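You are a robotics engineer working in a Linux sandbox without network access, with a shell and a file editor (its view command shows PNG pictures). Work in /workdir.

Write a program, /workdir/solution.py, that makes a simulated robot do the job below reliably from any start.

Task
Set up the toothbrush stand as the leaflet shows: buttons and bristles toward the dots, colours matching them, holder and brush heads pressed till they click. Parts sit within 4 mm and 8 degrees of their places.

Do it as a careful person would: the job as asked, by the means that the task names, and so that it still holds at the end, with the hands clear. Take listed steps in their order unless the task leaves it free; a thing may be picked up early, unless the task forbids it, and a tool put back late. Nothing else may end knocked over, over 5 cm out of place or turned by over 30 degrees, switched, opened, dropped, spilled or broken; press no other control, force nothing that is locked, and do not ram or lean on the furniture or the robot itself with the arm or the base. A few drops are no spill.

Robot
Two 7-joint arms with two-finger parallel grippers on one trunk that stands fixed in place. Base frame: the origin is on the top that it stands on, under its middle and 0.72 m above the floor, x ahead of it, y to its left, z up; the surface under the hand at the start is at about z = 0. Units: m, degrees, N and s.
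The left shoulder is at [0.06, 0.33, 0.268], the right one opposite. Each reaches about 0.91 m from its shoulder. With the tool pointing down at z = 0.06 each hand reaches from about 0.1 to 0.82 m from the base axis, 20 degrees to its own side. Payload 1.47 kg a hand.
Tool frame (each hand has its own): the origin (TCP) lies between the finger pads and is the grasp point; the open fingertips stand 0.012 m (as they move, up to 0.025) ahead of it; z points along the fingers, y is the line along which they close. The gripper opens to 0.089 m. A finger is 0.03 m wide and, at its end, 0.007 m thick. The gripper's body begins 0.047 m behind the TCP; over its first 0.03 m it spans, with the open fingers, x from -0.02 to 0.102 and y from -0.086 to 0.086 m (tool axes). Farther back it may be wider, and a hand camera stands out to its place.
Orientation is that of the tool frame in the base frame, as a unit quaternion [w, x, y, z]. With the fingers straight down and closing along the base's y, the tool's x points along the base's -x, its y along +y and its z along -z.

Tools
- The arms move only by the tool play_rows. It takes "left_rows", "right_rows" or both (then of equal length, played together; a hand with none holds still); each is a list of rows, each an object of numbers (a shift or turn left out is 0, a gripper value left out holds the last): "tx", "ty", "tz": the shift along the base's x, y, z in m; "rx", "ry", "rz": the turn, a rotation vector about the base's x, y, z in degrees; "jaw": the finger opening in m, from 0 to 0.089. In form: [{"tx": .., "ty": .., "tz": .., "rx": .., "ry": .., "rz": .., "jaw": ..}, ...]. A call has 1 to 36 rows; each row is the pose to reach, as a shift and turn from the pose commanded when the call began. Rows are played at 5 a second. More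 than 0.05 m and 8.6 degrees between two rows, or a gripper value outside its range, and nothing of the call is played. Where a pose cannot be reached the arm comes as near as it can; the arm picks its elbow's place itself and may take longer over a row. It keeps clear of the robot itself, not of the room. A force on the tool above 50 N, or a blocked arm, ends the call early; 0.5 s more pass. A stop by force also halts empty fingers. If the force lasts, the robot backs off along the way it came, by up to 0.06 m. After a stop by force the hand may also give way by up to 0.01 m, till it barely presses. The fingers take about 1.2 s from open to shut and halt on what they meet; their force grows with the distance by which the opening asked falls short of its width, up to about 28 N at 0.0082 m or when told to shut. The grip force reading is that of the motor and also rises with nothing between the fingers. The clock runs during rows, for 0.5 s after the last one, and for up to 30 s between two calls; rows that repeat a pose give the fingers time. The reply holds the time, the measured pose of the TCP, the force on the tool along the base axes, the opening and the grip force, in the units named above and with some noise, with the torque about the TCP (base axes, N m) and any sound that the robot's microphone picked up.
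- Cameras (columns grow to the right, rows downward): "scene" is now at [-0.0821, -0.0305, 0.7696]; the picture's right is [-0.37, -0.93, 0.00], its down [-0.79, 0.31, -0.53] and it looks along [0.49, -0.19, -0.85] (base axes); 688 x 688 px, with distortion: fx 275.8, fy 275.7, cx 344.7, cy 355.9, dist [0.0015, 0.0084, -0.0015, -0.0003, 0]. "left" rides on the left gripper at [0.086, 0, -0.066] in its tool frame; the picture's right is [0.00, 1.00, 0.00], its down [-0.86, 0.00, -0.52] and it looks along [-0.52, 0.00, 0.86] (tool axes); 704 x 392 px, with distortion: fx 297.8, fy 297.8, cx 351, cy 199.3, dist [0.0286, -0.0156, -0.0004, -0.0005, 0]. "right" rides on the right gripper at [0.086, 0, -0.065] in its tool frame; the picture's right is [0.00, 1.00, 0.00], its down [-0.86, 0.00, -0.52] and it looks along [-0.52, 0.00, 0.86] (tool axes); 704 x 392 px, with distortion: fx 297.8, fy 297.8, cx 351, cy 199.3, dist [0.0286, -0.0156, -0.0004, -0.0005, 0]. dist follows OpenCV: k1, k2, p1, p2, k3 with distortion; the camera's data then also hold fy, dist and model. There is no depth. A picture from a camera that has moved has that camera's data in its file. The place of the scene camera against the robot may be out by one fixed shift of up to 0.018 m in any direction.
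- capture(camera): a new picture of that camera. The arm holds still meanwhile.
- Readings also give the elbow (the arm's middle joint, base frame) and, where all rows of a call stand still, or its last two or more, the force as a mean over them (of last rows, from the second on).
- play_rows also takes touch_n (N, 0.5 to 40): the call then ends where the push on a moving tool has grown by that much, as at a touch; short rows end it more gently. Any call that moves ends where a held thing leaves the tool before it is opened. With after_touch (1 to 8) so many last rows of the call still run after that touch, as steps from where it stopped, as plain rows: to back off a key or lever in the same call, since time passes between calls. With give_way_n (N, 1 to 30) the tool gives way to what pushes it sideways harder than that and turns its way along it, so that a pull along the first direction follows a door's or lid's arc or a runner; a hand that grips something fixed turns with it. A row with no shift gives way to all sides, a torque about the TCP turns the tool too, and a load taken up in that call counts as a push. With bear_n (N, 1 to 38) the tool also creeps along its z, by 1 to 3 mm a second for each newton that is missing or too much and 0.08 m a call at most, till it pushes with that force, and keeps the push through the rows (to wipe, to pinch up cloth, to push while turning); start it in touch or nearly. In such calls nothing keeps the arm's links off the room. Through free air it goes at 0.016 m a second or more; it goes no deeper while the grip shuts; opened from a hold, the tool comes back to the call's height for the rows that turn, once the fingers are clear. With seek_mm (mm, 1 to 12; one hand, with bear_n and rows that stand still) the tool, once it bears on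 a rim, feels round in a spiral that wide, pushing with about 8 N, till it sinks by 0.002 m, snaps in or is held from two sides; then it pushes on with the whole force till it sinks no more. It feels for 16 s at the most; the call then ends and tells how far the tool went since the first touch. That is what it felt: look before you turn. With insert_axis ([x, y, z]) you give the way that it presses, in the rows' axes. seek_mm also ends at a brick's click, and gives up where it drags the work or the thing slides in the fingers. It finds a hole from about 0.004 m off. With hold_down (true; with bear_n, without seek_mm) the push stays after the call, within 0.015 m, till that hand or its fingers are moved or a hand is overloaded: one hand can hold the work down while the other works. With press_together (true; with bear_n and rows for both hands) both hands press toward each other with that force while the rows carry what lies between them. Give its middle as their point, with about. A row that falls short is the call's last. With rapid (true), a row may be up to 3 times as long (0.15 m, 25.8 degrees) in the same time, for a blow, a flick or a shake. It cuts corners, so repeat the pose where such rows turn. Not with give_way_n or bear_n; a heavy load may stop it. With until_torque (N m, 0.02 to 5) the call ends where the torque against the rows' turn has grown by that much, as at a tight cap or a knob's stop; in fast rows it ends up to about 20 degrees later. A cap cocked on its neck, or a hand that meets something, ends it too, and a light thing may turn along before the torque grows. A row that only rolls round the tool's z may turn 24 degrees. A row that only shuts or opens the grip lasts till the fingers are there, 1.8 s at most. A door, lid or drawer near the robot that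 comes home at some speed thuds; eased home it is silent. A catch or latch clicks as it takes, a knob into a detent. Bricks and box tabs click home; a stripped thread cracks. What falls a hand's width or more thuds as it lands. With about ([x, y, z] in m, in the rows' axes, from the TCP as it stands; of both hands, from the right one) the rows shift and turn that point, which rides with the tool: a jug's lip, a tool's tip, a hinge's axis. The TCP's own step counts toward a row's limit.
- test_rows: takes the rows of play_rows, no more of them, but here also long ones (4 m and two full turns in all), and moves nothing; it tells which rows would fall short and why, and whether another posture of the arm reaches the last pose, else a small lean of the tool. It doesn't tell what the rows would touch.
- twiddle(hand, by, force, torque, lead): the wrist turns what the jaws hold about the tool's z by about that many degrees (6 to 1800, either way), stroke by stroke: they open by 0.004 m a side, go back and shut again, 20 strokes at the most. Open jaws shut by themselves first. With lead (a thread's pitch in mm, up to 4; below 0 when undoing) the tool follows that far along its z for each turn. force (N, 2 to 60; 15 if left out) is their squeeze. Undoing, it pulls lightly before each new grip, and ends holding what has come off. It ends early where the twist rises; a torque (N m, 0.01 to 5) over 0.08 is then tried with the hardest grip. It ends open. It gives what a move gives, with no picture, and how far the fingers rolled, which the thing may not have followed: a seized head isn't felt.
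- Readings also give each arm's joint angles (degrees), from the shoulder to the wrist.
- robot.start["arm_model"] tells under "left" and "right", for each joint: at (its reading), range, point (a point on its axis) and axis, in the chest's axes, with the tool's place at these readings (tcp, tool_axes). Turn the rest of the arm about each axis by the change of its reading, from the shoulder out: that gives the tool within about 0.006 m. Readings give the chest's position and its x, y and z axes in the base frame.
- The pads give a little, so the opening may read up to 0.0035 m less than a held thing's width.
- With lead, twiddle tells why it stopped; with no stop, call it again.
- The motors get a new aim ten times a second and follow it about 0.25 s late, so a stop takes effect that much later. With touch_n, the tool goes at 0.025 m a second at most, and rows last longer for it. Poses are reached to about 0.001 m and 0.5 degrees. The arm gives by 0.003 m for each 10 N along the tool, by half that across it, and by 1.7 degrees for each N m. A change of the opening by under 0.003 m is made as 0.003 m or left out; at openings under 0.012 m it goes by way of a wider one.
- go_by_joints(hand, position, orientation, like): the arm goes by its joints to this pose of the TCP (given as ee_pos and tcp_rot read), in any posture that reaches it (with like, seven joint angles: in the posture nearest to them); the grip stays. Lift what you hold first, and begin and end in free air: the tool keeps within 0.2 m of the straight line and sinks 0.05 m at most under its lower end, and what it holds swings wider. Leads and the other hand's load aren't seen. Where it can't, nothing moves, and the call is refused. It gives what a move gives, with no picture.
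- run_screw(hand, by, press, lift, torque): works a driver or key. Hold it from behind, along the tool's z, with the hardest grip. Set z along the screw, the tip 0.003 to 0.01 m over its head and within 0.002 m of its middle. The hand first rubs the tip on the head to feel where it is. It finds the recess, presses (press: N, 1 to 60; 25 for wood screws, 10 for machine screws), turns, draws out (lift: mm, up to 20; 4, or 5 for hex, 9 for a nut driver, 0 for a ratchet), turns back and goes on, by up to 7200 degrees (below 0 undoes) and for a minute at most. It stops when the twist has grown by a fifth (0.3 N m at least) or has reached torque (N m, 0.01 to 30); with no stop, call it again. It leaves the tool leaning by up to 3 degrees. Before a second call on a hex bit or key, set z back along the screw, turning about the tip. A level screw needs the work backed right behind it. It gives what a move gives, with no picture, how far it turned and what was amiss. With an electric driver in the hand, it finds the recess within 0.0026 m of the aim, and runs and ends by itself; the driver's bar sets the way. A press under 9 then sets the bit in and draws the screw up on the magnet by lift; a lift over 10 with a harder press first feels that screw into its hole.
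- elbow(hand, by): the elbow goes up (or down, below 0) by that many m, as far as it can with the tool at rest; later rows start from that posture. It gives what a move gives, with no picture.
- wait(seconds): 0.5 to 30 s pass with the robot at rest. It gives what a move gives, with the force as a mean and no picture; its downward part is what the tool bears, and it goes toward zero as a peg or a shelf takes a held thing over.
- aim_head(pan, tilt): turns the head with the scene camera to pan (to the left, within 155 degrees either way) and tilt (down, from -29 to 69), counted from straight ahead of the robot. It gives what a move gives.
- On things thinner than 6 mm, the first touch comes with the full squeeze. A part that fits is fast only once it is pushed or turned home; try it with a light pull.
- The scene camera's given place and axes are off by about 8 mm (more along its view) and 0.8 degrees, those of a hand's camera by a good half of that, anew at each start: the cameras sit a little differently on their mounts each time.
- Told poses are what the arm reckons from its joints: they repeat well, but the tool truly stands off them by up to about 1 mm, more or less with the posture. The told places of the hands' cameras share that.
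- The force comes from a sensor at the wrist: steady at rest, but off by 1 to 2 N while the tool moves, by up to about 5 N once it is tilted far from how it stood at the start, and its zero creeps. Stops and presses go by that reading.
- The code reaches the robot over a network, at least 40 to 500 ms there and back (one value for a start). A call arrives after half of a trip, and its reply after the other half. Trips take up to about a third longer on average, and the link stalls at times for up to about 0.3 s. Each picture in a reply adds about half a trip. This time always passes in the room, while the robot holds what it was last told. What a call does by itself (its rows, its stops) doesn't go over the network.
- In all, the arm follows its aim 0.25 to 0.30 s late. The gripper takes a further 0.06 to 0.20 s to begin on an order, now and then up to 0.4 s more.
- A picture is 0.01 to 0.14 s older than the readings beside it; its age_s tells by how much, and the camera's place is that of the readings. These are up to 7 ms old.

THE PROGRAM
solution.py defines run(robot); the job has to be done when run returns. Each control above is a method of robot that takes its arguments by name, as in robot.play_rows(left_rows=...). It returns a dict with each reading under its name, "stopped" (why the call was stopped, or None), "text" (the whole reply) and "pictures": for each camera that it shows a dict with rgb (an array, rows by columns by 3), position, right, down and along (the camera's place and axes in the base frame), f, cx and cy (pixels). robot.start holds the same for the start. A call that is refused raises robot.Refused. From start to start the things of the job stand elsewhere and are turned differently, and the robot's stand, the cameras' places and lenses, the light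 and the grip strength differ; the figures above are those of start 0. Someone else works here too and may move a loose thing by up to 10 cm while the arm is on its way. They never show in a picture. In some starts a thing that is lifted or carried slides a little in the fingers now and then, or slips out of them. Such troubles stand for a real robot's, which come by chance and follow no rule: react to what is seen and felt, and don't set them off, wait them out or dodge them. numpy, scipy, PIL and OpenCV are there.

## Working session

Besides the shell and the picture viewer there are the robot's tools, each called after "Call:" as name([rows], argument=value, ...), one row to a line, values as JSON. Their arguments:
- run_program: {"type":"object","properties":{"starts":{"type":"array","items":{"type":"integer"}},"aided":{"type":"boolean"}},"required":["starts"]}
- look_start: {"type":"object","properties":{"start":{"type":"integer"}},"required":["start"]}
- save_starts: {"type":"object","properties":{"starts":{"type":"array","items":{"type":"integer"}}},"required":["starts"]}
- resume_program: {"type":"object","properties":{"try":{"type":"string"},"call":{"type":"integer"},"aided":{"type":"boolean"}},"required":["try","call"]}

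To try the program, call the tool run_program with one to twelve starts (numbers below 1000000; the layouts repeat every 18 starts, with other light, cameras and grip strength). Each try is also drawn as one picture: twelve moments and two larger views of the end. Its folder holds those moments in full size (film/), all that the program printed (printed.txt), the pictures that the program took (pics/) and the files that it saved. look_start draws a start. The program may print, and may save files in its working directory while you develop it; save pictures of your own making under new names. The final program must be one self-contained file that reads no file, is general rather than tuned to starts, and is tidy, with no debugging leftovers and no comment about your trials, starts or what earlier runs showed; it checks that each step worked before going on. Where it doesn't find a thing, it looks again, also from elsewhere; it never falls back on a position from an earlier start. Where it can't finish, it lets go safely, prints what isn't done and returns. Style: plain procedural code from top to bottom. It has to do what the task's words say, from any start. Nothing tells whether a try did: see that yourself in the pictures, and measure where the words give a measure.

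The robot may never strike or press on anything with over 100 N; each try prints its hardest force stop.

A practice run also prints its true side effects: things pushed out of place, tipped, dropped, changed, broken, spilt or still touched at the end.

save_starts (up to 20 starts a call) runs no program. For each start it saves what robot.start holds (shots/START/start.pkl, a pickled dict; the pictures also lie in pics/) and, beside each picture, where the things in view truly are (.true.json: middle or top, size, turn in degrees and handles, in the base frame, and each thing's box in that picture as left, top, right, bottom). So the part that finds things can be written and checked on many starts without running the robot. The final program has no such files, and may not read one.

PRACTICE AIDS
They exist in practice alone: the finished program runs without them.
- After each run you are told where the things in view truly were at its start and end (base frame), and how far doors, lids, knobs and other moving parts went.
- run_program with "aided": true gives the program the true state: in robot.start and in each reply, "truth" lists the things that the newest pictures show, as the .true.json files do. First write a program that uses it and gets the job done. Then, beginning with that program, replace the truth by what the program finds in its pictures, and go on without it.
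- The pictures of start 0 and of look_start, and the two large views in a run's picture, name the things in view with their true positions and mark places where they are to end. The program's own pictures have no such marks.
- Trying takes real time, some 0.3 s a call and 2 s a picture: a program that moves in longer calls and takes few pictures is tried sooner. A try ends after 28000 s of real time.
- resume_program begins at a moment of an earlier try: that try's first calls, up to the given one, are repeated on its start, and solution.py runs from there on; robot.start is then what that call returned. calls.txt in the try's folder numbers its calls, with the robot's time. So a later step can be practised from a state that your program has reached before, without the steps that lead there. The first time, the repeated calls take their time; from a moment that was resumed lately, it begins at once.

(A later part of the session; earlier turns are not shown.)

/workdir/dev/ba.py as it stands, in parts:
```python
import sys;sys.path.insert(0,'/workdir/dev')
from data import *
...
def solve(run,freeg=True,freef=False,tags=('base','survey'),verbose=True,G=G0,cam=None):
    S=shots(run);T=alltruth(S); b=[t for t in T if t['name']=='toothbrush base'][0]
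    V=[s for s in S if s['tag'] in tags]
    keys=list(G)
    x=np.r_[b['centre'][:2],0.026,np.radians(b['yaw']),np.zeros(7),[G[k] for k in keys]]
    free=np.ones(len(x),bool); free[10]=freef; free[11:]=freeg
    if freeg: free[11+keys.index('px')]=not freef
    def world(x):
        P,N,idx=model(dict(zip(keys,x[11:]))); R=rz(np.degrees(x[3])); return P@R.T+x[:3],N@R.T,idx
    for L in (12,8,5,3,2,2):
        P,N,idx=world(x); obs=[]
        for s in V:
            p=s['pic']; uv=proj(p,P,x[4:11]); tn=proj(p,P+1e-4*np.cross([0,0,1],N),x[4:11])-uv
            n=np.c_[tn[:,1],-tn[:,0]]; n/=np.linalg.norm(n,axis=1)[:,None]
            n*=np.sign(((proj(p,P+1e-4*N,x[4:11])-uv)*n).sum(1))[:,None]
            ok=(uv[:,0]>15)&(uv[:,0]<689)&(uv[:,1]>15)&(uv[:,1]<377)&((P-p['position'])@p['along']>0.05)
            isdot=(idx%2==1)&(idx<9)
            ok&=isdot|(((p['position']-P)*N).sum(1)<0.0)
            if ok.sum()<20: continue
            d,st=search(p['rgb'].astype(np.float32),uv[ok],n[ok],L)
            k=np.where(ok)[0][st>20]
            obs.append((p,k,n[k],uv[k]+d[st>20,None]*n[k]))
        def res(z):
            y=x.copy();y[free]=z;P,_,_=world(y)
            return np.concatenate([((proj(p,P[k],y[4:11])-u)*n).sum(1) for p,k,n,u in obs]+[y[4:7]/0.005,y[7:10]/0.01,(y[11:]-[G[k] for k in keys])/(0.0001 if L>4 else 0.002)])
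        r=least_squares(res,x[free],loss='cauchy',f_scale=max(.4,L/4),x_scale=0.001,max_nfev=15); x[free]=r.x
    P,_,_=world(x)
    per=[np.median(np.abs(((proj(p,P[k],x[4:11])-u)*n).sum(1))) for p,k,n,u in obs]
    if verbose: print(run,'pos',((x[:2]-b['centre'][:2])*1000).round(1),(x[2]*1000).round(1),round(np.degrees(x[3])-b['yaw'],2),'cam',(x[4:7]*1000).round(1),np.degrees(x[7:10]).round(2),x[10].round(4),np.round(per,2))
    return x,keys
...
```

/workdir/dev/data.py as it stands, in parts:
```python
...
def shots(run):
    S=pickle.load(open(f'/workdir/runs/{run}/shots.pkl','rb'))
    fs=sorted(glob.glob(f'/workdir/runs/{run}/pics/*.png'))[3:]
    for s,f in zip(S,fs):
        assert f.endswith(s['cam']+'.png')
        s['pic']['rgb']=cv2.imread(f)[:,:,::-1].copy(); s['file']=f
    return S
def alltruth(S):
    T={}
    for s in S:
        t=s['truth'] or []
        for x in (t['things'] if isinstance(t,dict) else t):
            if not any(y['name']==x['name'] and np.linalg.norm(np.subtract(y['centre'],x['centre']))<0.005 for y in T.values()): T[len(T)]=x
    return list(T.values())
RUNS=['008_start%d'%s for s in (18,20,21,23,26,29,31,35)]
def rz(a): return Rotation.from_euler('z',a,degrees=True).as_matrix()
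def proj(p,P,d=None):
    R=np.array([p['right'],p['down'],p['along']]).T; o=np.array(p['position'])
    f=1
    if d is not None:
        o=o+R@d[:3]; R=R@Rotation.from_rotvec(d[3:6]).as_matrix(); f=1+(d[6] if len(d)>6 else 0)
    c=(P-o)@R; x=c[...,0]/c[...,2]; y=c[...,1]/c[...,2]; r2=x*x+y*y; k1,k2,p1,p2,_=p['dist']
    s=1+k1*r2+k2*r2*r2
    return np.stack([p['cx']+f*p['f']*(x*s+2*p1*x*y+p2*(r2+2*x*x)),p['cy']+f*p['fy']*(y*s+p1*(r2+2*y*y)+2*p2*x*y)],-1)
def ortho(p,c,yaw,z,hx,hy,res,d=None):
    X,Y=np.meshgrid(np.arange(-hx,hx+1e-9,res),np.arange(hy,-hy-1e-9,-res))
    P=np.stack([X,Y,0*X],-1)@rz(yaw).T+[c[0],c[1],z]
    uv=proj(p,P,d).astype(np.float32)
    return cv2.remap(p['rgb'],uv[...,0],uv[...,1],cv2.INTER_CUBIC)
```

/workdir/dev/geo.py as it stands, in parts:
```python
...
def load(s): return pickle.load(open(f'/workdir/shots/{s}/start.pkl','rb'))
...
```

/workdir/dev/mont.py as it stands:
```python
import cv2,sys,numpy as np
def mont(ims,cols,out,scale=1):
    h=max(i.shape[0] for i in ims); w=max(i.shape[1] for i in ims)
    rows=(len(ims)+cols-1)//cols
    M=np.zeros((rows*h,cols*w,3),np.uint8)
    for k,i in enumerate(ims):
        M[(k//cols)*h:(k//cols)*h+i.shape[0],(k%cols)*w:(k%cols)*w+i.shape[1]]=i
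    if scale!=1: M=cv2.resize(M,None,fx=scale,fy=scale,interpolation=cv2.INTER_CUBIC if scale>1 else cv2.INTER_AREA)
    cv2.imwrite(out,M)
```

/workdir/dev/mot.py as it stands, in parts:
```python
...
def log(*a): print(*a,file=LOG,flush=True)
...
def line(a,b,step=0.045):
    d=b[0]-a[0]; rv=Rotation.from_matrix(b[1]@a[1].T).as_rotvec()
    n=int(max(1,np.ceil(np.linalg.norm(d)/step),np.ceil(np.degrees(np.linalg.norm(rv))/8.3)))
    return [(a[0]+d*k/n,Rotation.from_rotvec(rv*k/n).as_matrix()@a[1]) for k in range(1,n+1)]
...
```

```bash
cd /workdir; cat > dev/side.py <<'E'
import sys;sys.path.insert(0,'/workdir/dev')
from ba import *
def side(p,c,d,hw,z0,z1,res,yaw=None,grid=0.01):
    c=np.array([c[0],c[1],0.]); v=c-p['position']; v[2]=0; v/=np.linalg.norm(v)
    if yaw is not None: v=rz(yaw)[:,0]
    u=np.array([v[1],-v[0],0])
    X,Z=np.meshgrid(np.arange(-hw,hw+1e-9,res),np.arange(z1,z0-1e-9,-res))
    uv=proj(p,c+X[...,None]*u+Z[...,None]*[0,0,1],d).astype(np.float32)
    im=np.ascontiguousarray(cv2.remap(p['rgb'],uv[...,0],uv[...,1],cv2.INTER_CUBIC)[:,:,::-1])
    for z in np.arange(0,z1,grid):
        y=int(round((z1-z)/res)); cv2.line(im,(0,y),(12,y),(0,255,255),1); cv2.putText(im,str(int(round(z*1000))),(13,y+4),0,0.35,(0,255,255),1)
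        for x in np.arange(-round(hw/0.005),round(hw/0.005)+1)*0.005:
            if abs(x)<hw: im[y-1:y+1,int(round((x+hw)/res))]=(0,0,255)
    return im
E
python3 -c "
import sys;sys.path.insert(0,'dev')
from side import *
x,_=solve('009_start26',tags=('base',)); d=x[4:11]; print(list(d))
S=shots('009_start26')[6:]
H=[0.624,-0.527]
ims=[side(S[0]['pic'],H,d,.025,-.01,.15,.0002,64),side(S[1]['pic'],H,d,.025,-.01,.15,.0002),side(S[2]['pic'],H,d,.025,-.01,.15,.0002,-26),
side(S[4]['pic'],[0.38,-0.497],d,.028,-.01,.15,.0002,87),side(S[5]['pic'],[0.38,-0.497],d,.025,-.01,.15,.0002,-3),side(S[6]['pic'],[0.443,-0.583],d,.022,-.01,.15,.0002)]
cv2.imwrite('tmp/a.png',np.hstack([i[:800] for i in ims]))
"
```

```text
009_start26 pos [-0.4 -0.5] 26.3 -0.2 cam [ 3.   0.1 -1.6] [-0.3   0.14  0.67] 0.0 [0.1  0.07 0.06 0.09 0.04 0.09]
[np.float64(0.0029562099174793017), np.float64(0.0001273560638451522), np.float64(-0.001635453839636222), np.float64(-0.005215835684603633), np.float64(0.0025074490623613684), np.float64(0.011760945605680315), np.float64(0.0)]
```

View /workdir/tmp/a.png

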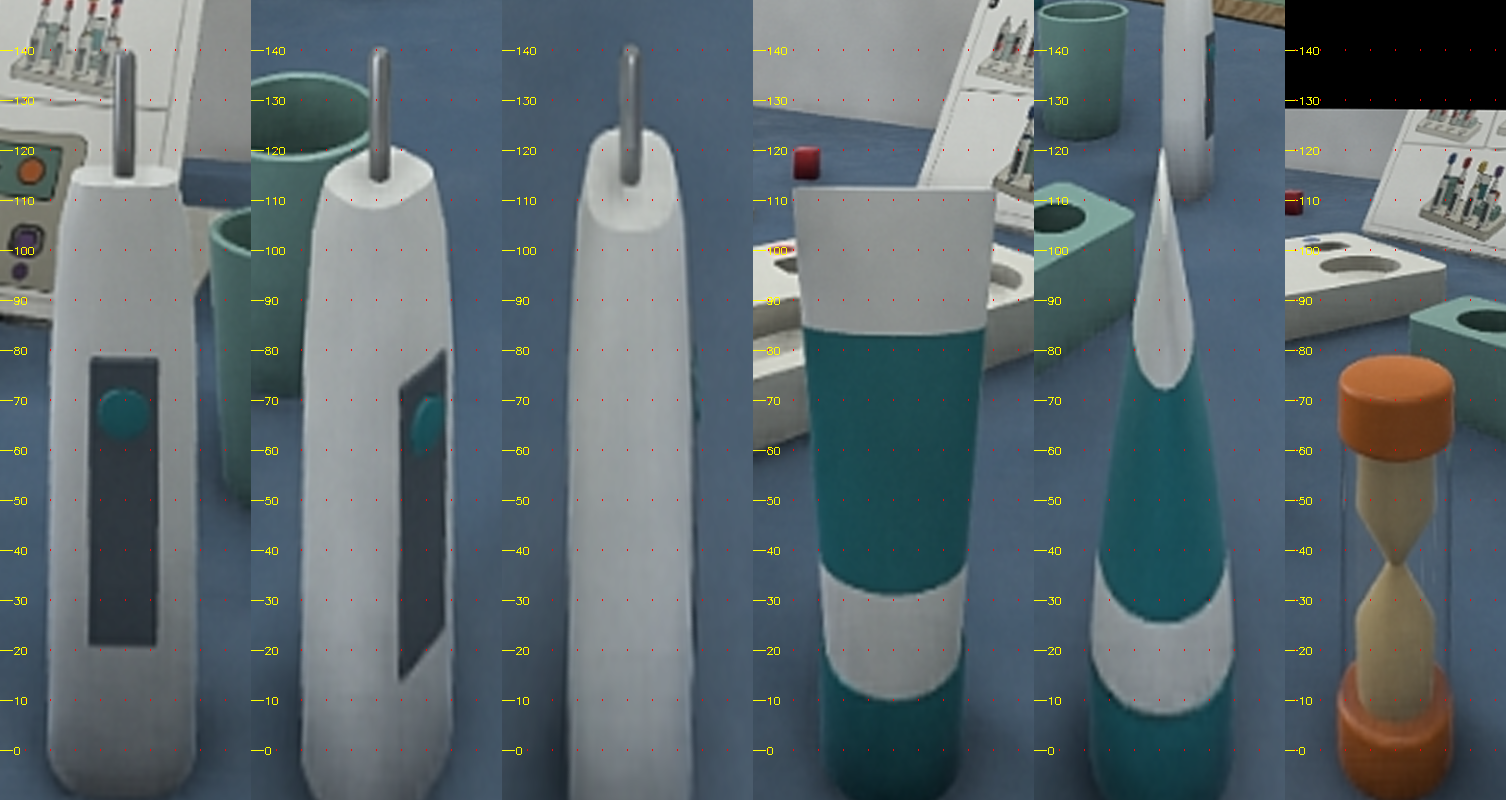

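```bash
cd /workdir; python3 -c "
import sys;sys.path.insert(0,'dev')
from side import *
x,_=solve('009_start26',tags=('base',)); d=x[4:11]
S=shots('009_start26')[6:]
print([ (t['centre'],t['yaw'],t['name'],t['size']) for t in alltruth(S) if 'head' in t['name'] or 'holder' in t['name'] or 'leaf' in t['name'] or 'rack' in t['name'] or 'bottle' in t['name']])
def o(k,c,yaw,z,hx,hy,res): return np.ascontiguousarray(ortho(S[k]['pic'],c,yaw,z,hx,hy,res,d)[:,:,::-1])
a=[cv2.resize(cv2.rotate(S[k]['pic']['rgb'][:,:,::-1],cv2.ROTATE_180)[60:330,180:520],None,fx=1.6,fy=1.6,interpolation=cv2.INTER_CUBIC) for k in (9,10,11,3,12,14)]
from mont import mont
mont(a,3,'tmp/a.png')
"
```

```text
009_start26 pos [-0.4 -0.5] 26.3 -0.2 cam [ 3.   0.1 -1.6] [-0.3   0.14  0.67] 0.0 [0.1  0.07 0.06 0.09 0.04 0.09]
[([0.154, 0.018, 0.042], -41.0, 'toothbrush head', [0.015, 0.018, 0.068])]
```

View /workdir/tmp/a.png

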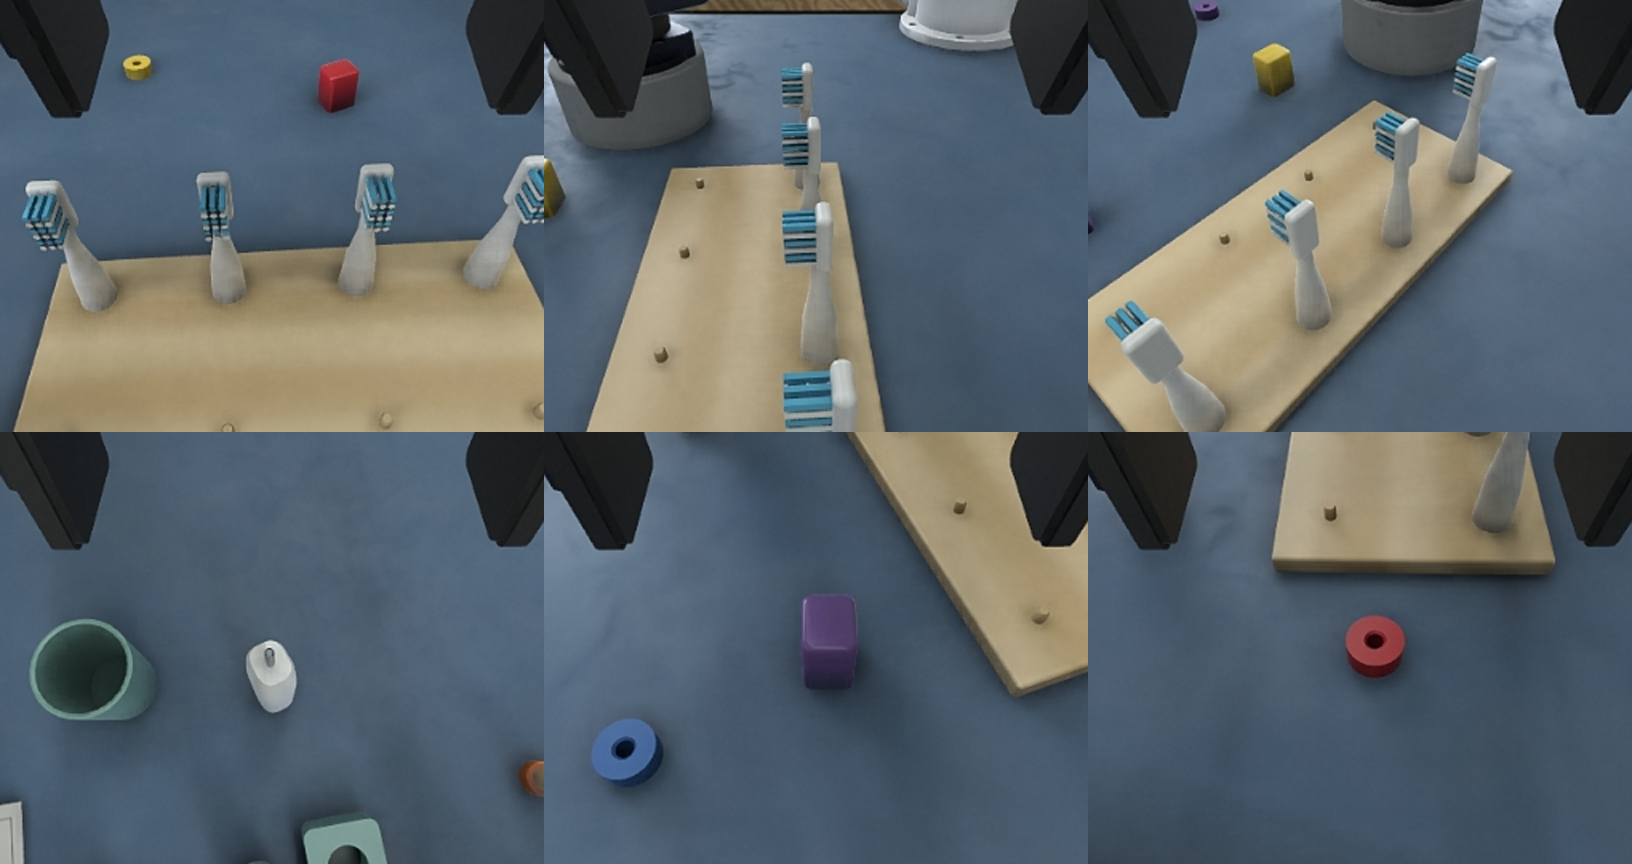

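```bash
cd /workdir; cat > dev/cal8.py <<'E'
import sys;sys.path.insert(0,'/workdir/dev')
from ba import *
G=dict(a=.125,b=.066,r=.0128,px=.058,dy=-.053,dr=.0063,wy=-.028,wa=.015,wb=.0125,wr=.0083,tx=-.078,ty=.031,tr=.0256,hx=.05,hy=.031,ha=.053,hb=.0235,hr=.0048)
C={r:solve(r,freeg=False,G=G,verbose=False)[0][:11] for r in RUNS}
pickle.dump(C,open('/workdir/tmp/cal8.pkl','wb'))
E
OMP_NUM_THREADS=1 python3 dev/cal8.py; cat > dev/col.py <<'E'
import sys;sys.path.insert(0,'/workdir/dev')
from data import *
C=pickle.load(open('/workdir/tmp/cal8.pkl','rb'))
im=np.full((800,1600,3),128,np.uint8)
for run in RUNS:
    S=shots(run);T=alltruth(S);x=C[run]
    Wt=[];pts=[];tab=[]
    for s in S:
        if s['tag'] not in('survey','base'): continue
        p=s['pic']; I=cv2.blur(p['rgb'].astype(np.float32),(2,2))
        def get(P):
            P=np.atleast_2d(P); uv=proj(p,P,x[4:11]); ok=(uv[:,0]>5)&(uv[:,0]<699)&(uv[:,1]>5)&(uv[:,1]<250)&((P-p['position'])@p['along']>0.05)
            uv=np.round(uv[ok]+.5).astype(int); return I[uv[:,1],uv[:,0]]
        wv=get(np.array([[a,-0.004,0] for a in np.linspace(-.1,.1,11)])@rz(np.degrees(x[3])).T+x[:3])
        if len(wv)>5: Wt.append(np.median(wv,0))
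        f=p['rgb'].reshape(-1,3)[::7].astype(float); f=f[f[:,2]>1.15*f[:,0]]; tab.append(np.median(f,0))
        for t in T:
            c=np.array(t['centre']); n=t['name'].split()[-1]; v=p['position']-c; v[2]=0; v/=np.linalg.norm(v)
            if n=='ring': pts+=[(n,q) for q in get([c+[0.006,0,.004],c+[-.006,0,.004]])]
            if n=='cover': pts+=[(n,q) for q in get([c+[0,0,.013],c+v*0.009])]
            if n=='handle': pts+=[(n,q) for q in get([c+[0,0,.03],c+[0,0,-.05]])]
            if n=='tumbler': pts+=[(n,q) for q in get([c+v*0.027,c+[0,0,0.03]])]
            if n=='tube': pts+=[(n,q) for q in get([c+[0,0,0.0]])]
            if n=='timer': pts+=[(n,q) for q in get([c+[0,0,0.037]])]
        pts+=[('table',q) for q in get(np.c_[np.random.uniform(0.1,.6,30),np.random.uniform(-.4,.4,30),np.zeros(30)])]
    w=np.median(Wt,0); print(run,w,(np.array(Wt)[:,1]/w[1]).round(2),'tab',(np.median(tab,0)/w).round(2))
    for n,q in pts:
        l=np.log((q+8)/(w+8)); a=l[0]-l[1]; b=l[2]-(l[0]+l[1])/2; col=tuple(int(v) for v in np.clip(q/w*220,0,255)[::-1])
        for (u,v) in ((int(350+a*230),int(300-b*230)),(int(1250+b*230),int(100-l.mean()*300))):
            if n=='table': cv2.circle(im,(u,v),1,col,-1)
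            else: cv2.circle(im,(u,v),3,col,-1 if n!='tube' else 1)
for k in np.arange(-1.5,2.1,.5):
    cv2.putText(im,str(k),(int(350+k*230),790),0,.5,(0,0,0));cv2.putText(im,str(k),(0,int(300-k*230)),0,.5,(0,0,0));cv2.putText(im,str(k),(int(1250+k*230),790),0,.5,(0,0,0));cv2.putText(im,str(-abs(k)),(850,int(100+abs(k)*300)),0,.5,(0,0,0))
cv2.imwrite('/workdir/tmp/a.png',im)
E
python3 dev/col.py
```

```text
008_start18 [210.3125 225.375  223.    ] [1.02 1.   1.01 0.98 1.   0.95 1.12 0.97] tab [0.39 0.48 0.6 ]
008_start20 [210.75  200.625 176.75 ] [0.95 1.12 1.1  0.96 1.07 0.98 1.02 0.97] tab [0.42 0.52 0.64]
008_start21 [223.625 200.5   177.125] [1.   0.94 0.94 1.   1.   0.9  1.04 1.02 0.94 1.  ] tab [0.38 0.46 0.58]
008_start23 [235.   216.5  190.25] [0.9  1.03 1.03 1.04 0.92 0.98 1.02 1.   1.   0.94 0.93] tab [0.37 0.45 0.56]
008_start26 [201.75 203.25 193.25] [0.9  1.04 1.05 1.   1.   0.99 0.96 1.05 0.92] tab [0.38 0.47 0.6 ]
008_start29 [196.5  187.75 173.25] [0.87 1.06 0.95 0.97 0.96 1.   1.03 1.   1.05] tab [0.39 0.48 0.61]
008_start31 [223.   213.75 203.25] [0.98 1.05 0.99 1.13 1.   0.97 1.11 1.14 1.   0.98] tab [0.43 0.52 0.64]
008_start35 [214.5  216.75 209.25] [0.92 1.06 1.04 0.99 1.02 1.03 0.93 1.06 0.98 0.98 1.  ] tab [0.39 0.48 0.61]
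```

View /workdir/tmp/a.png

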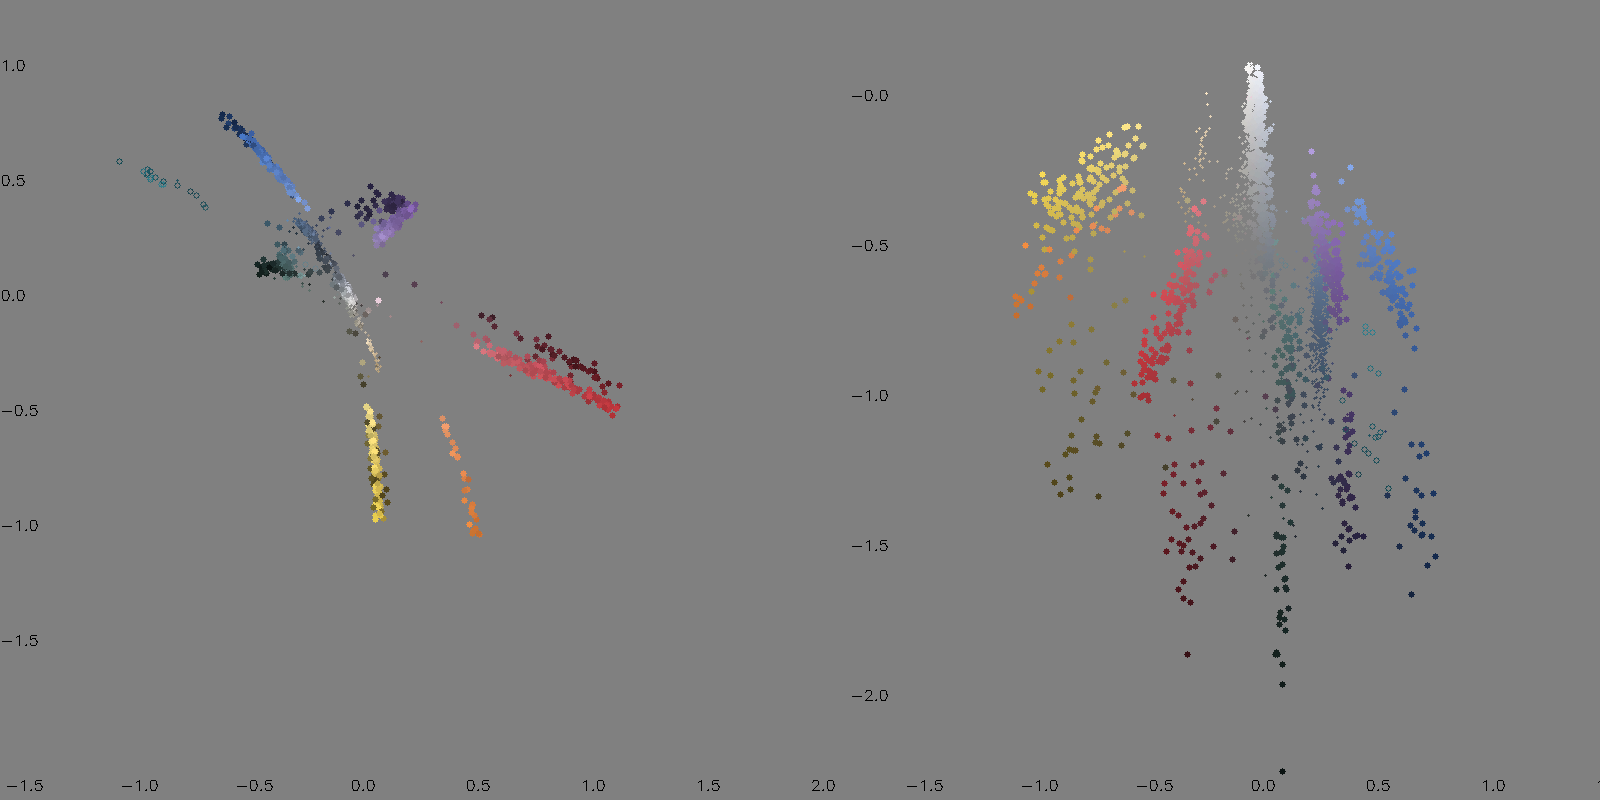

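```bash
cd /workdir
python3 -c "
import sys;sys.path.insert(0,'dev')
from data import *
for s in shots('009_start26'):
    q=s['r'][s['cam']+'_tcp_rot']; R=Rotation.from_quat([*q[1:],q[0]]).as_matrix()
    p=s['pic']
    print(((p['position']-s['r'][s['cam']+'_ee_pos'])@R*1000).round(1),(p['along']@R*1000).round(0),(p['right']@R*1000).round(0),p['age_s'],s['r']['right_ee_pos'])
"; cat /workdir/runs/009_start26/pics/00[4-6]*.json
```

```text
[ 86.1   0.5 -66.8] [-517.    1.  856.] [   1. 1000.   -1.] 0.037 [0.3152, -0.3231, 0.2384]
[ 85.9  -0.6 -66.6] [-517.    1.  856.] [   1. 1000.   -1.] 0.039 [0.3439, -0.2878, 0.2402]
[ 86.7  -0.4 -66.7] [-518.   -0.  856.] [  -0. 1000.    0.] 0.055 [0.3764, -0.3247, 0.2383]
[ 86.5   0.5 -66.6] [-516.   -0.  856.] [   1. 1000.    1.] 0.022 [0.3663, -0.3199, 0.2404]
[ 87.5  -0.1 -66.6] [-518.    1.  855.] [   2. 1000.   -0.] 0.037 [0.3421, -0.2579, 0.2341]
[ 86.7  -0.6 -66.4] [-517.   -0.  856.] [  -0. 1000.    0.] 0.026 [0.3272, -0.3226, 0.2403]
[ 86.8  -0.1 -66.7] [-518.   -0.  855.] [  -1. 1000.   -0.] 0.038 [0.5909, -0.594, 0.1558]
[ 86.6  -0.7 -66.8] [-518.   -0.  856.] [  -0. 1000.    0.] 0.04 [0.5743, -0.5442, 0.1727]
[ 86.1  -0.4 -66.9] [-516.    0.  857.] [   0. 1000.   -0.] 0.044 [0.5801, -0.5051, 0.2056]
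[ 86.3  -0.9 -66.7] [-516.   -0.  856.] [   1. 1000.    1.] 0.025 [0.6298, -0.5466, 0.2494]
[ 86.7   0.  -66.9] [-518.    1.  856.] [  -0. 1000.   -1.] 0.044 [0.3768, -0.5469, 0.1327]
[ 86.3  -0.5 -66.8] [-516.   -0.  856.] [   0. 1000.    0.] 0.04 [0.3353, -0.4945, 0.1466]
[ 86.8   0.2 -66.8] [-517.   -0.  856.] [   0. 1000.    1.] 0.027 [0.4422, -0.6101, 0.1056]
[ 86.6  -0.5 -66.8] [-517.    2.  856.] [   1. 1000.   -2.] 0.048 [0.6825, -0.5053, 0.1561]
[ 86.4  -0.4 -66.7] [-516.    0.  857.] [   0. 1000.   -0.] 0.046 [0.4874, -0.4288, 0.1742]
[ 87.1  -0.3 -66.9] [-517.    1.  856.] [   2. 1000.   -1.] 0.033 [0.2038, -0.046, 0.1353]
[ 86.8   0.5 -66.8] [-516.    1.  857.] [   1. 1000.   -1.] 0.041 [0.2456, -0.0565, 0.1306]
[ 86.3   0.6 -66.2] [-518.   -1.  855.] [  -1. 1000.    1.] 0.039 [0.2419, -0.0304, 0.1361]
[ 86.7   0.4 -66.7] [-517.   -1.  856.] [  -1. 1000.    0.] 0.049 [0.182, -0.1759, 0.0753]
[ 85.9   0.2 -66.8] [-516.    0.  856.] [   0. 1000.   -0.] 0.027 [0.178, -0.1871, 0.0755]
[ 86.6   0.5 -66.5] [-517.   -0.  856.] [   0. 1000.    1.] 0.04 [0.287, -0.1545, 0.0671]
{"position": [0.376, -0.297, 0.325], "right": [0.4036, -0.9149, 0.0002], "down": [-0.8783, -0.3873, 0.2804], "along": [-0.2565, -0.1134, -0.9598], "f": 297.8, "cx": 351.0, "cy": 199.3, "fy": 297.8, "dist": [0.0286, -0.0156, -0.0004, -0.0005, 0], "model": "radial", "age_s": 0.037}
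```

```bash
cd /workdir; python3 -c "
import sys;sys.path.insert(0,'dev')
from data import *
import ba
for s in shots('009_start26')[:12]:
    q=s['r'][s['cam']+'_tcp_rot']; R=Rotation.from_quat([*q[1:],q[0]]).as_matrix()
    p=s['pic']
    print(p['position'],((p['position']-s['r'][s['cam']+'_ee_pos']-R@[.0865,0,-.0667])*1000).round(1),s['r']['right_joint angles'])
G=dict(a=.125,b=.066,r=.0128,px=.058,dy=-.053,dr=.0063,wy=-.028,wa=.015,wb=.0125,wr=.0083,tx=-.078,ty=.031,tr=.0256,hx=.05,hy=.031,ha=.053,hb=.0235,hr=.0048)
old=ba.shots
def new(run):
    S=old(run)
    for s in S:
        if s['cam']=='scene': continue
        p=s['pic']; Rc=np.array([p['right'],p['down'],p['along']]).T
        R=Rc@np.array([[0,1,0],[-.8556,0,-.5176],[-.5176,0,.8556]])
        p['position']=np.array(s['r'][s['cam']+'_ee_pos'])+R@[.0865,0,-.0667]
    return S
for r in ['009_start26']+RUNS[:3]:
  for f in (old,new):
    ba.shots=f; ba.solve(r,freeg=False,G=G,tags=('base',))
"
```

```text
[ 0.376 -0.297  0.325] [-0.2 -0.6  0. ] [2.9, -60.2, -5.7, 162.8, 1.2, 63.8, -24.7]
[ 0.3374 -0.2023  0.307 ] [-0.5 -0.6 -0.1] [26.3, -39.1, -14.9, 147.6, -9.8, 70.7, -76.1]
[ 0.3168 -0.2961  0.3254] [-0.3 -0.3  0. ] [44.3, -25.7, -41.4, 132.3, -8.4, 80.7, -144.0]
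[ 0.4441 -0.3584  0.3067] [-0.2 -0.5 -0.1] [-5.2, -33.2, 6.0, 144.8, 3.6, 68.5, 24.4]
[ 0.346  -0.317   0.3267] [ 0.1 -1.   0.2] [-20.1, -41.4, 40.7, 144.7, 6.0, 72.2, 96.2]
[ 0.2556 -0.3715  0.3067] [ 0.2 -0.6 -0.3] [-35.5, -49.0, 28.9, 149.4, 22.0, 76.9, 125.3]
[ 0.5428 -0.6922  0.1605] [ 0.  -0.3 -0.2] [-48.3, 33.5, 12.7, 88.0, 29.5, 69.2, 65.9]
[ 0.4759 -0.5787  0.2057] [ 0.1 -0.7  0.1] [-34.0, 11.3, 7.9, 117.5, 20.5, 38.7, 119.9]
[ 0.4932 -0.463   0.2563] [ 0.2 -0.5  0.3] [-65.0, 14.0, 50.2, 111.9, -16.4, 50.1, -161.0]
[ 0.594  -0.4982  0.3403] [-0.6 -0.7 -0.1] [-31.6, 61.0, 34.9, 21.6, -18.7, 115.9, -141.1]
[ 0.3712 -0.6553  0.1473] [-0.  -0.3  0.1] [-54.6, 6.9, 8.4, 125.8, 21.8, 70.1, 35.1]
[ 0.2314 -0.4897  0.1798] [ 0.1 -0.5  0.2] [-64.9, -39.9, 32.8, 165.4, 49.3, 42.2, 111.7]
009_start26 pos [-0.5 -0.5] 26.3 -0.18 cam [ 3.   0.3 -2.1] [-0.29  0.15  0.65] 0.0 [0.11 0.09 0.07 0.09 0.06 0.11]
009_start26 pos [-0.3  0.1] 25.6 0.4 cam [ 2.2 -0.6 -1.5] [-0.36  0.39  0.12] 0.0 [0.09 0.07 0.11 0.09 0.07 0.11]
008_start18 pos [0.5 0.6] 25.9 0.08 cam [5.4 0.2 0.4] [-0.15 -0.46  0.01] 0.0 [0.12 0.11 0.06 0.08 0.07 0.13]
008_start18 pos [0.1 0.1] 25.2 1.66 cam [2.5 0.1 0.8] [-0.11  0.35 -1.39] 0.0 [0.1  0.07 0.13 0.13 0.1  0.17]
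008_start20 pos [ 0.6 -0.6] 25.9 1.83 cam [-1.  -4.4  3.4] [-0.05  0.52 -1.18] 0.0 [0.12 0.09 0.91 0.31 0.16 0.28]
008_start20 pos [-0.3  0.3] 26.4 0.89 cam [ 0.3 -4.4  3.2] [-0.05  0.13 -0.32] 0.0 [0.1  0.12 0.48 0.15 0.13 0.21]
008_start21 pos [ 0.4 -0.8] 26.8 -0.44 cam [ 0.4 -1.2 -4. ] [-0.07 -0.24  0.62] 0.0 [0.12 0.12 0.12 0.11 0.12 0.13]
008_start21 pos [ 0.3 -0.2] 27.3 0.19 cam [-0.7 -0.7 -4.3] [0.02 0.05 0.06] 0.0 [0.22 0.32 0.15 0.14 0.09 0.18]
```

```bash
cd /workdir; cat > tmp/t.py <<'E'
import sys;sys.path.insert(0,'dev')
from data import *
import ba
G=dict(a=.125,b=.066,r=.0128,px=.058,dy=-.053,dr=.0063,wy=-.028,wa=.015,wb=.0125,wr=.0083,tx=-.078,ty=.031,tr=.0256,hx=.05,hy=.031,ha=.053,hb=.0235,hr=.0048)
old=ba.shots
def new(run):
    S=old(run); D=[]
    for s in S:
        if s['cam']=='scene': continue
        p=s['pic']; Rc=np.array([p['right'],p['down'],p['along']]).T
        R=Rc@np.array([[0,1,0],[-.8556,0,-.5176],[-.5176,0,.8556]])
        q=np.array(s['r'][s['cam']+'_ee_pos'])+R@[.0865,0,-.0667]
        if s['tag'] in('base','survey'): D.append(p['position']-q)
        p['position']=q
    print('   told-reading',(np.mean(D,0)*1000).round(1),(np.std(D,0)*1000).round(1))
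    return S
for r in RUNS:
  for f in (old,new):
    ba.shots=f; ba.solve(r,freeg=False,G=G)
E
OMP_NUM_THREADS=1 python3 tmp/t.py | cut -c1-170
```

```text
008_start18 pos [0.4 0.7] 26.1 0.28 cam [4.2 0.2 0.3] [-0.16 -0.23 -0.1 ] 0.0 [0.14 0.14 0.09 0.25 0.08 0.15 0.08 0.11 0.12 0.06 0.08 0.07 0.2 ]
   told-reading [ 0.2  0.5 -0. ] [0.3 0.3 0.3]
008_start18 pos [0.1 0.2] 25.4 0.27 cam [4.6 0.2 0.9] [-0.12 -0.27 -0.13] 0.0 [0.47 0.13 0.15 0.11 0.09 0.22 0.1  0.09 0.07 0.24 0.22 0.08 0.18]
008_start20 pos [ 0.6 -0.6] 26.0 0.3 cam [ 1.  -5.1  3.1] [-0.19 -0.1   0.22] 0.0 [0.08 0.41 0.23 0.12 0.14 0.12 0.14 0.12 0.11 0.93 0.37 0.14 0.26]
   told-reading [ 0.8 -0.9 -0.4] [0.2 0.2 0.3]
008_start20 pos [-0.3  0.2] 26.3 0.29 cam [ 1.3 -5.2  3.3] [-0.19 -0.13  0.23] 0.0 [0.31 0.48 0.1  0.23 0.17 0.11 0.17 0.1  0.19 0.41 0.15 0.12 0.26]
008_start21 pos [ 0.5 -0.9] 26.6 0.32 cam [-0.3 -0.6 -3.8] [ 0.05  0.02 -0.09] 0.0 [0.22 0.31 0.14 0.21 0.17 0.17 0.11 0.12 0.13 0.24 0.12 0.12 0.12]
   told-reading [ 0.2 -0.7 -0.1] [0.2 0.1 0.3]
008_start21 pos [ 0.4 -0.3] 27.1 0.38 cam [-0.4 -0.8 -4.3] [ 0.01  0.04 -0.14] 0.0 [0.11 0.36 0.11 0.15 0.24 0.18 0.12 0.2  0.35 0.19 0.11 0.11 0.17]
008_start23 pos [-0.9  1.1] 27.8 0.22 cam [-2.   3.3  6. ] [-0.25 -0.18  0.22] 0.0 [0.09 0.16 0.17 0.17 0.06 0.16 0.06 0.18 0.18 0.15 0.11 0.17 0.09]
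   told-reading [ 0.1  0.6 -0.2] [0.2 0.3 0.2]
008_start23 pos [-1.   0.5] 25.9 0.2 cam [-2.   1.8  7.9] [-0.35 -0.17  0.26] 0.0 [0.16 0.17 0.31 0.19 0.07 0.23 0.09 0.07 0.25 0.12 0.06 0.11 0.1 ]
008_start26 pos [-0.5 -0.4] 26.6 0.12 cam [ 2.8 -0.1 -2.4] [-0.35  0.22  0.37] 0.0 [0.07 0.09 0.14 0.08 0.08 0.1  0.09 0.11 0.14 0.08 0.08 0.09 0.08]
   told-reading [-0.2 -0.6  0. ] [0.2 0.4 0.2]
008_start26 pos [-0.3 -0. ] 25.6 0.14 cam [ 2.4 -0.9 -1.5] [-0.39  0.29  0.38] 0.0 [0.2  0.15 0.19 0.09 0.2  0.41 0.05 0.17 0.33 0.14 0.2  0.11 0.11]
008_start29 pos [ 1.2 -0.5] 26.5 0.37 cam [-3.2  7.5  2.7] [-0.22  0.15 -0.16] 0.0 [0.49 0.2  0.16 0.21 0.22 0.2  0.12 0.17 0.25 0.28 0.16 0.14]
   told-reading [ 1.6  0.6 -1.3] [1.7 1.3 0.4]
008_start29 pos [-0.1 -0.8] 26.7 0.34 cam [-3.2  5.2  3. ] [-0.21  0.13 -0.15] 0.0 [0.35 0.1  0.18 0.21 0.3  0.17 0.14 0.16 0.11 0.15 0.12 0.13]
008_start31 pos [0.  0.3] 26.5 -0.06 cam [-2.1  0.6 -2.5] [-0.17 -0.26 -0.3 ] 0.0 [0.21 0.12 0.16 0.06 0.13 0.1  0.09 0.1  0.07 0.1  0.08 0.14 0.18 0.23]
   told-reading [-0.8 -0.2  0.2] [0.2 0.1 0.3]
008_start31 pos [0.8 0.6] 25.3 -0.06 cam [-2.2  0.  -1.5] [-0.18 -0.25 -0.29] 0.0 [0.17 0.27 0.1  0.12 0.09 0.14 0.12 0.09 0.08 0.08 0.1  0.19 0.08 0.08]
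008_start35 pos [-1.5 -1.4] 26.5 -0.15 cam [-1.4 -5.6 -9.9] [-0.04 -0.28  0.62] 0.0 [0.38 0.82 0.4  0.15 0.21 0.14 0.2  0.1  0.08 0.15 0.09 0.09 0.16]
   told-reading [-0.9 -1.  -0.5] [0.2 0.3 0.3]
008_start35 pos [-0.6 -0.5] 26.7 -0.2 cam [-0.9 -5.9 -9.5] [-0.04 -0.34  0.64] 0.0 [0.57 0.24 0.2  0.15 0.21 0.14 0.21 0.08 0.09 0.11 0.15 0.09 0.22]
```

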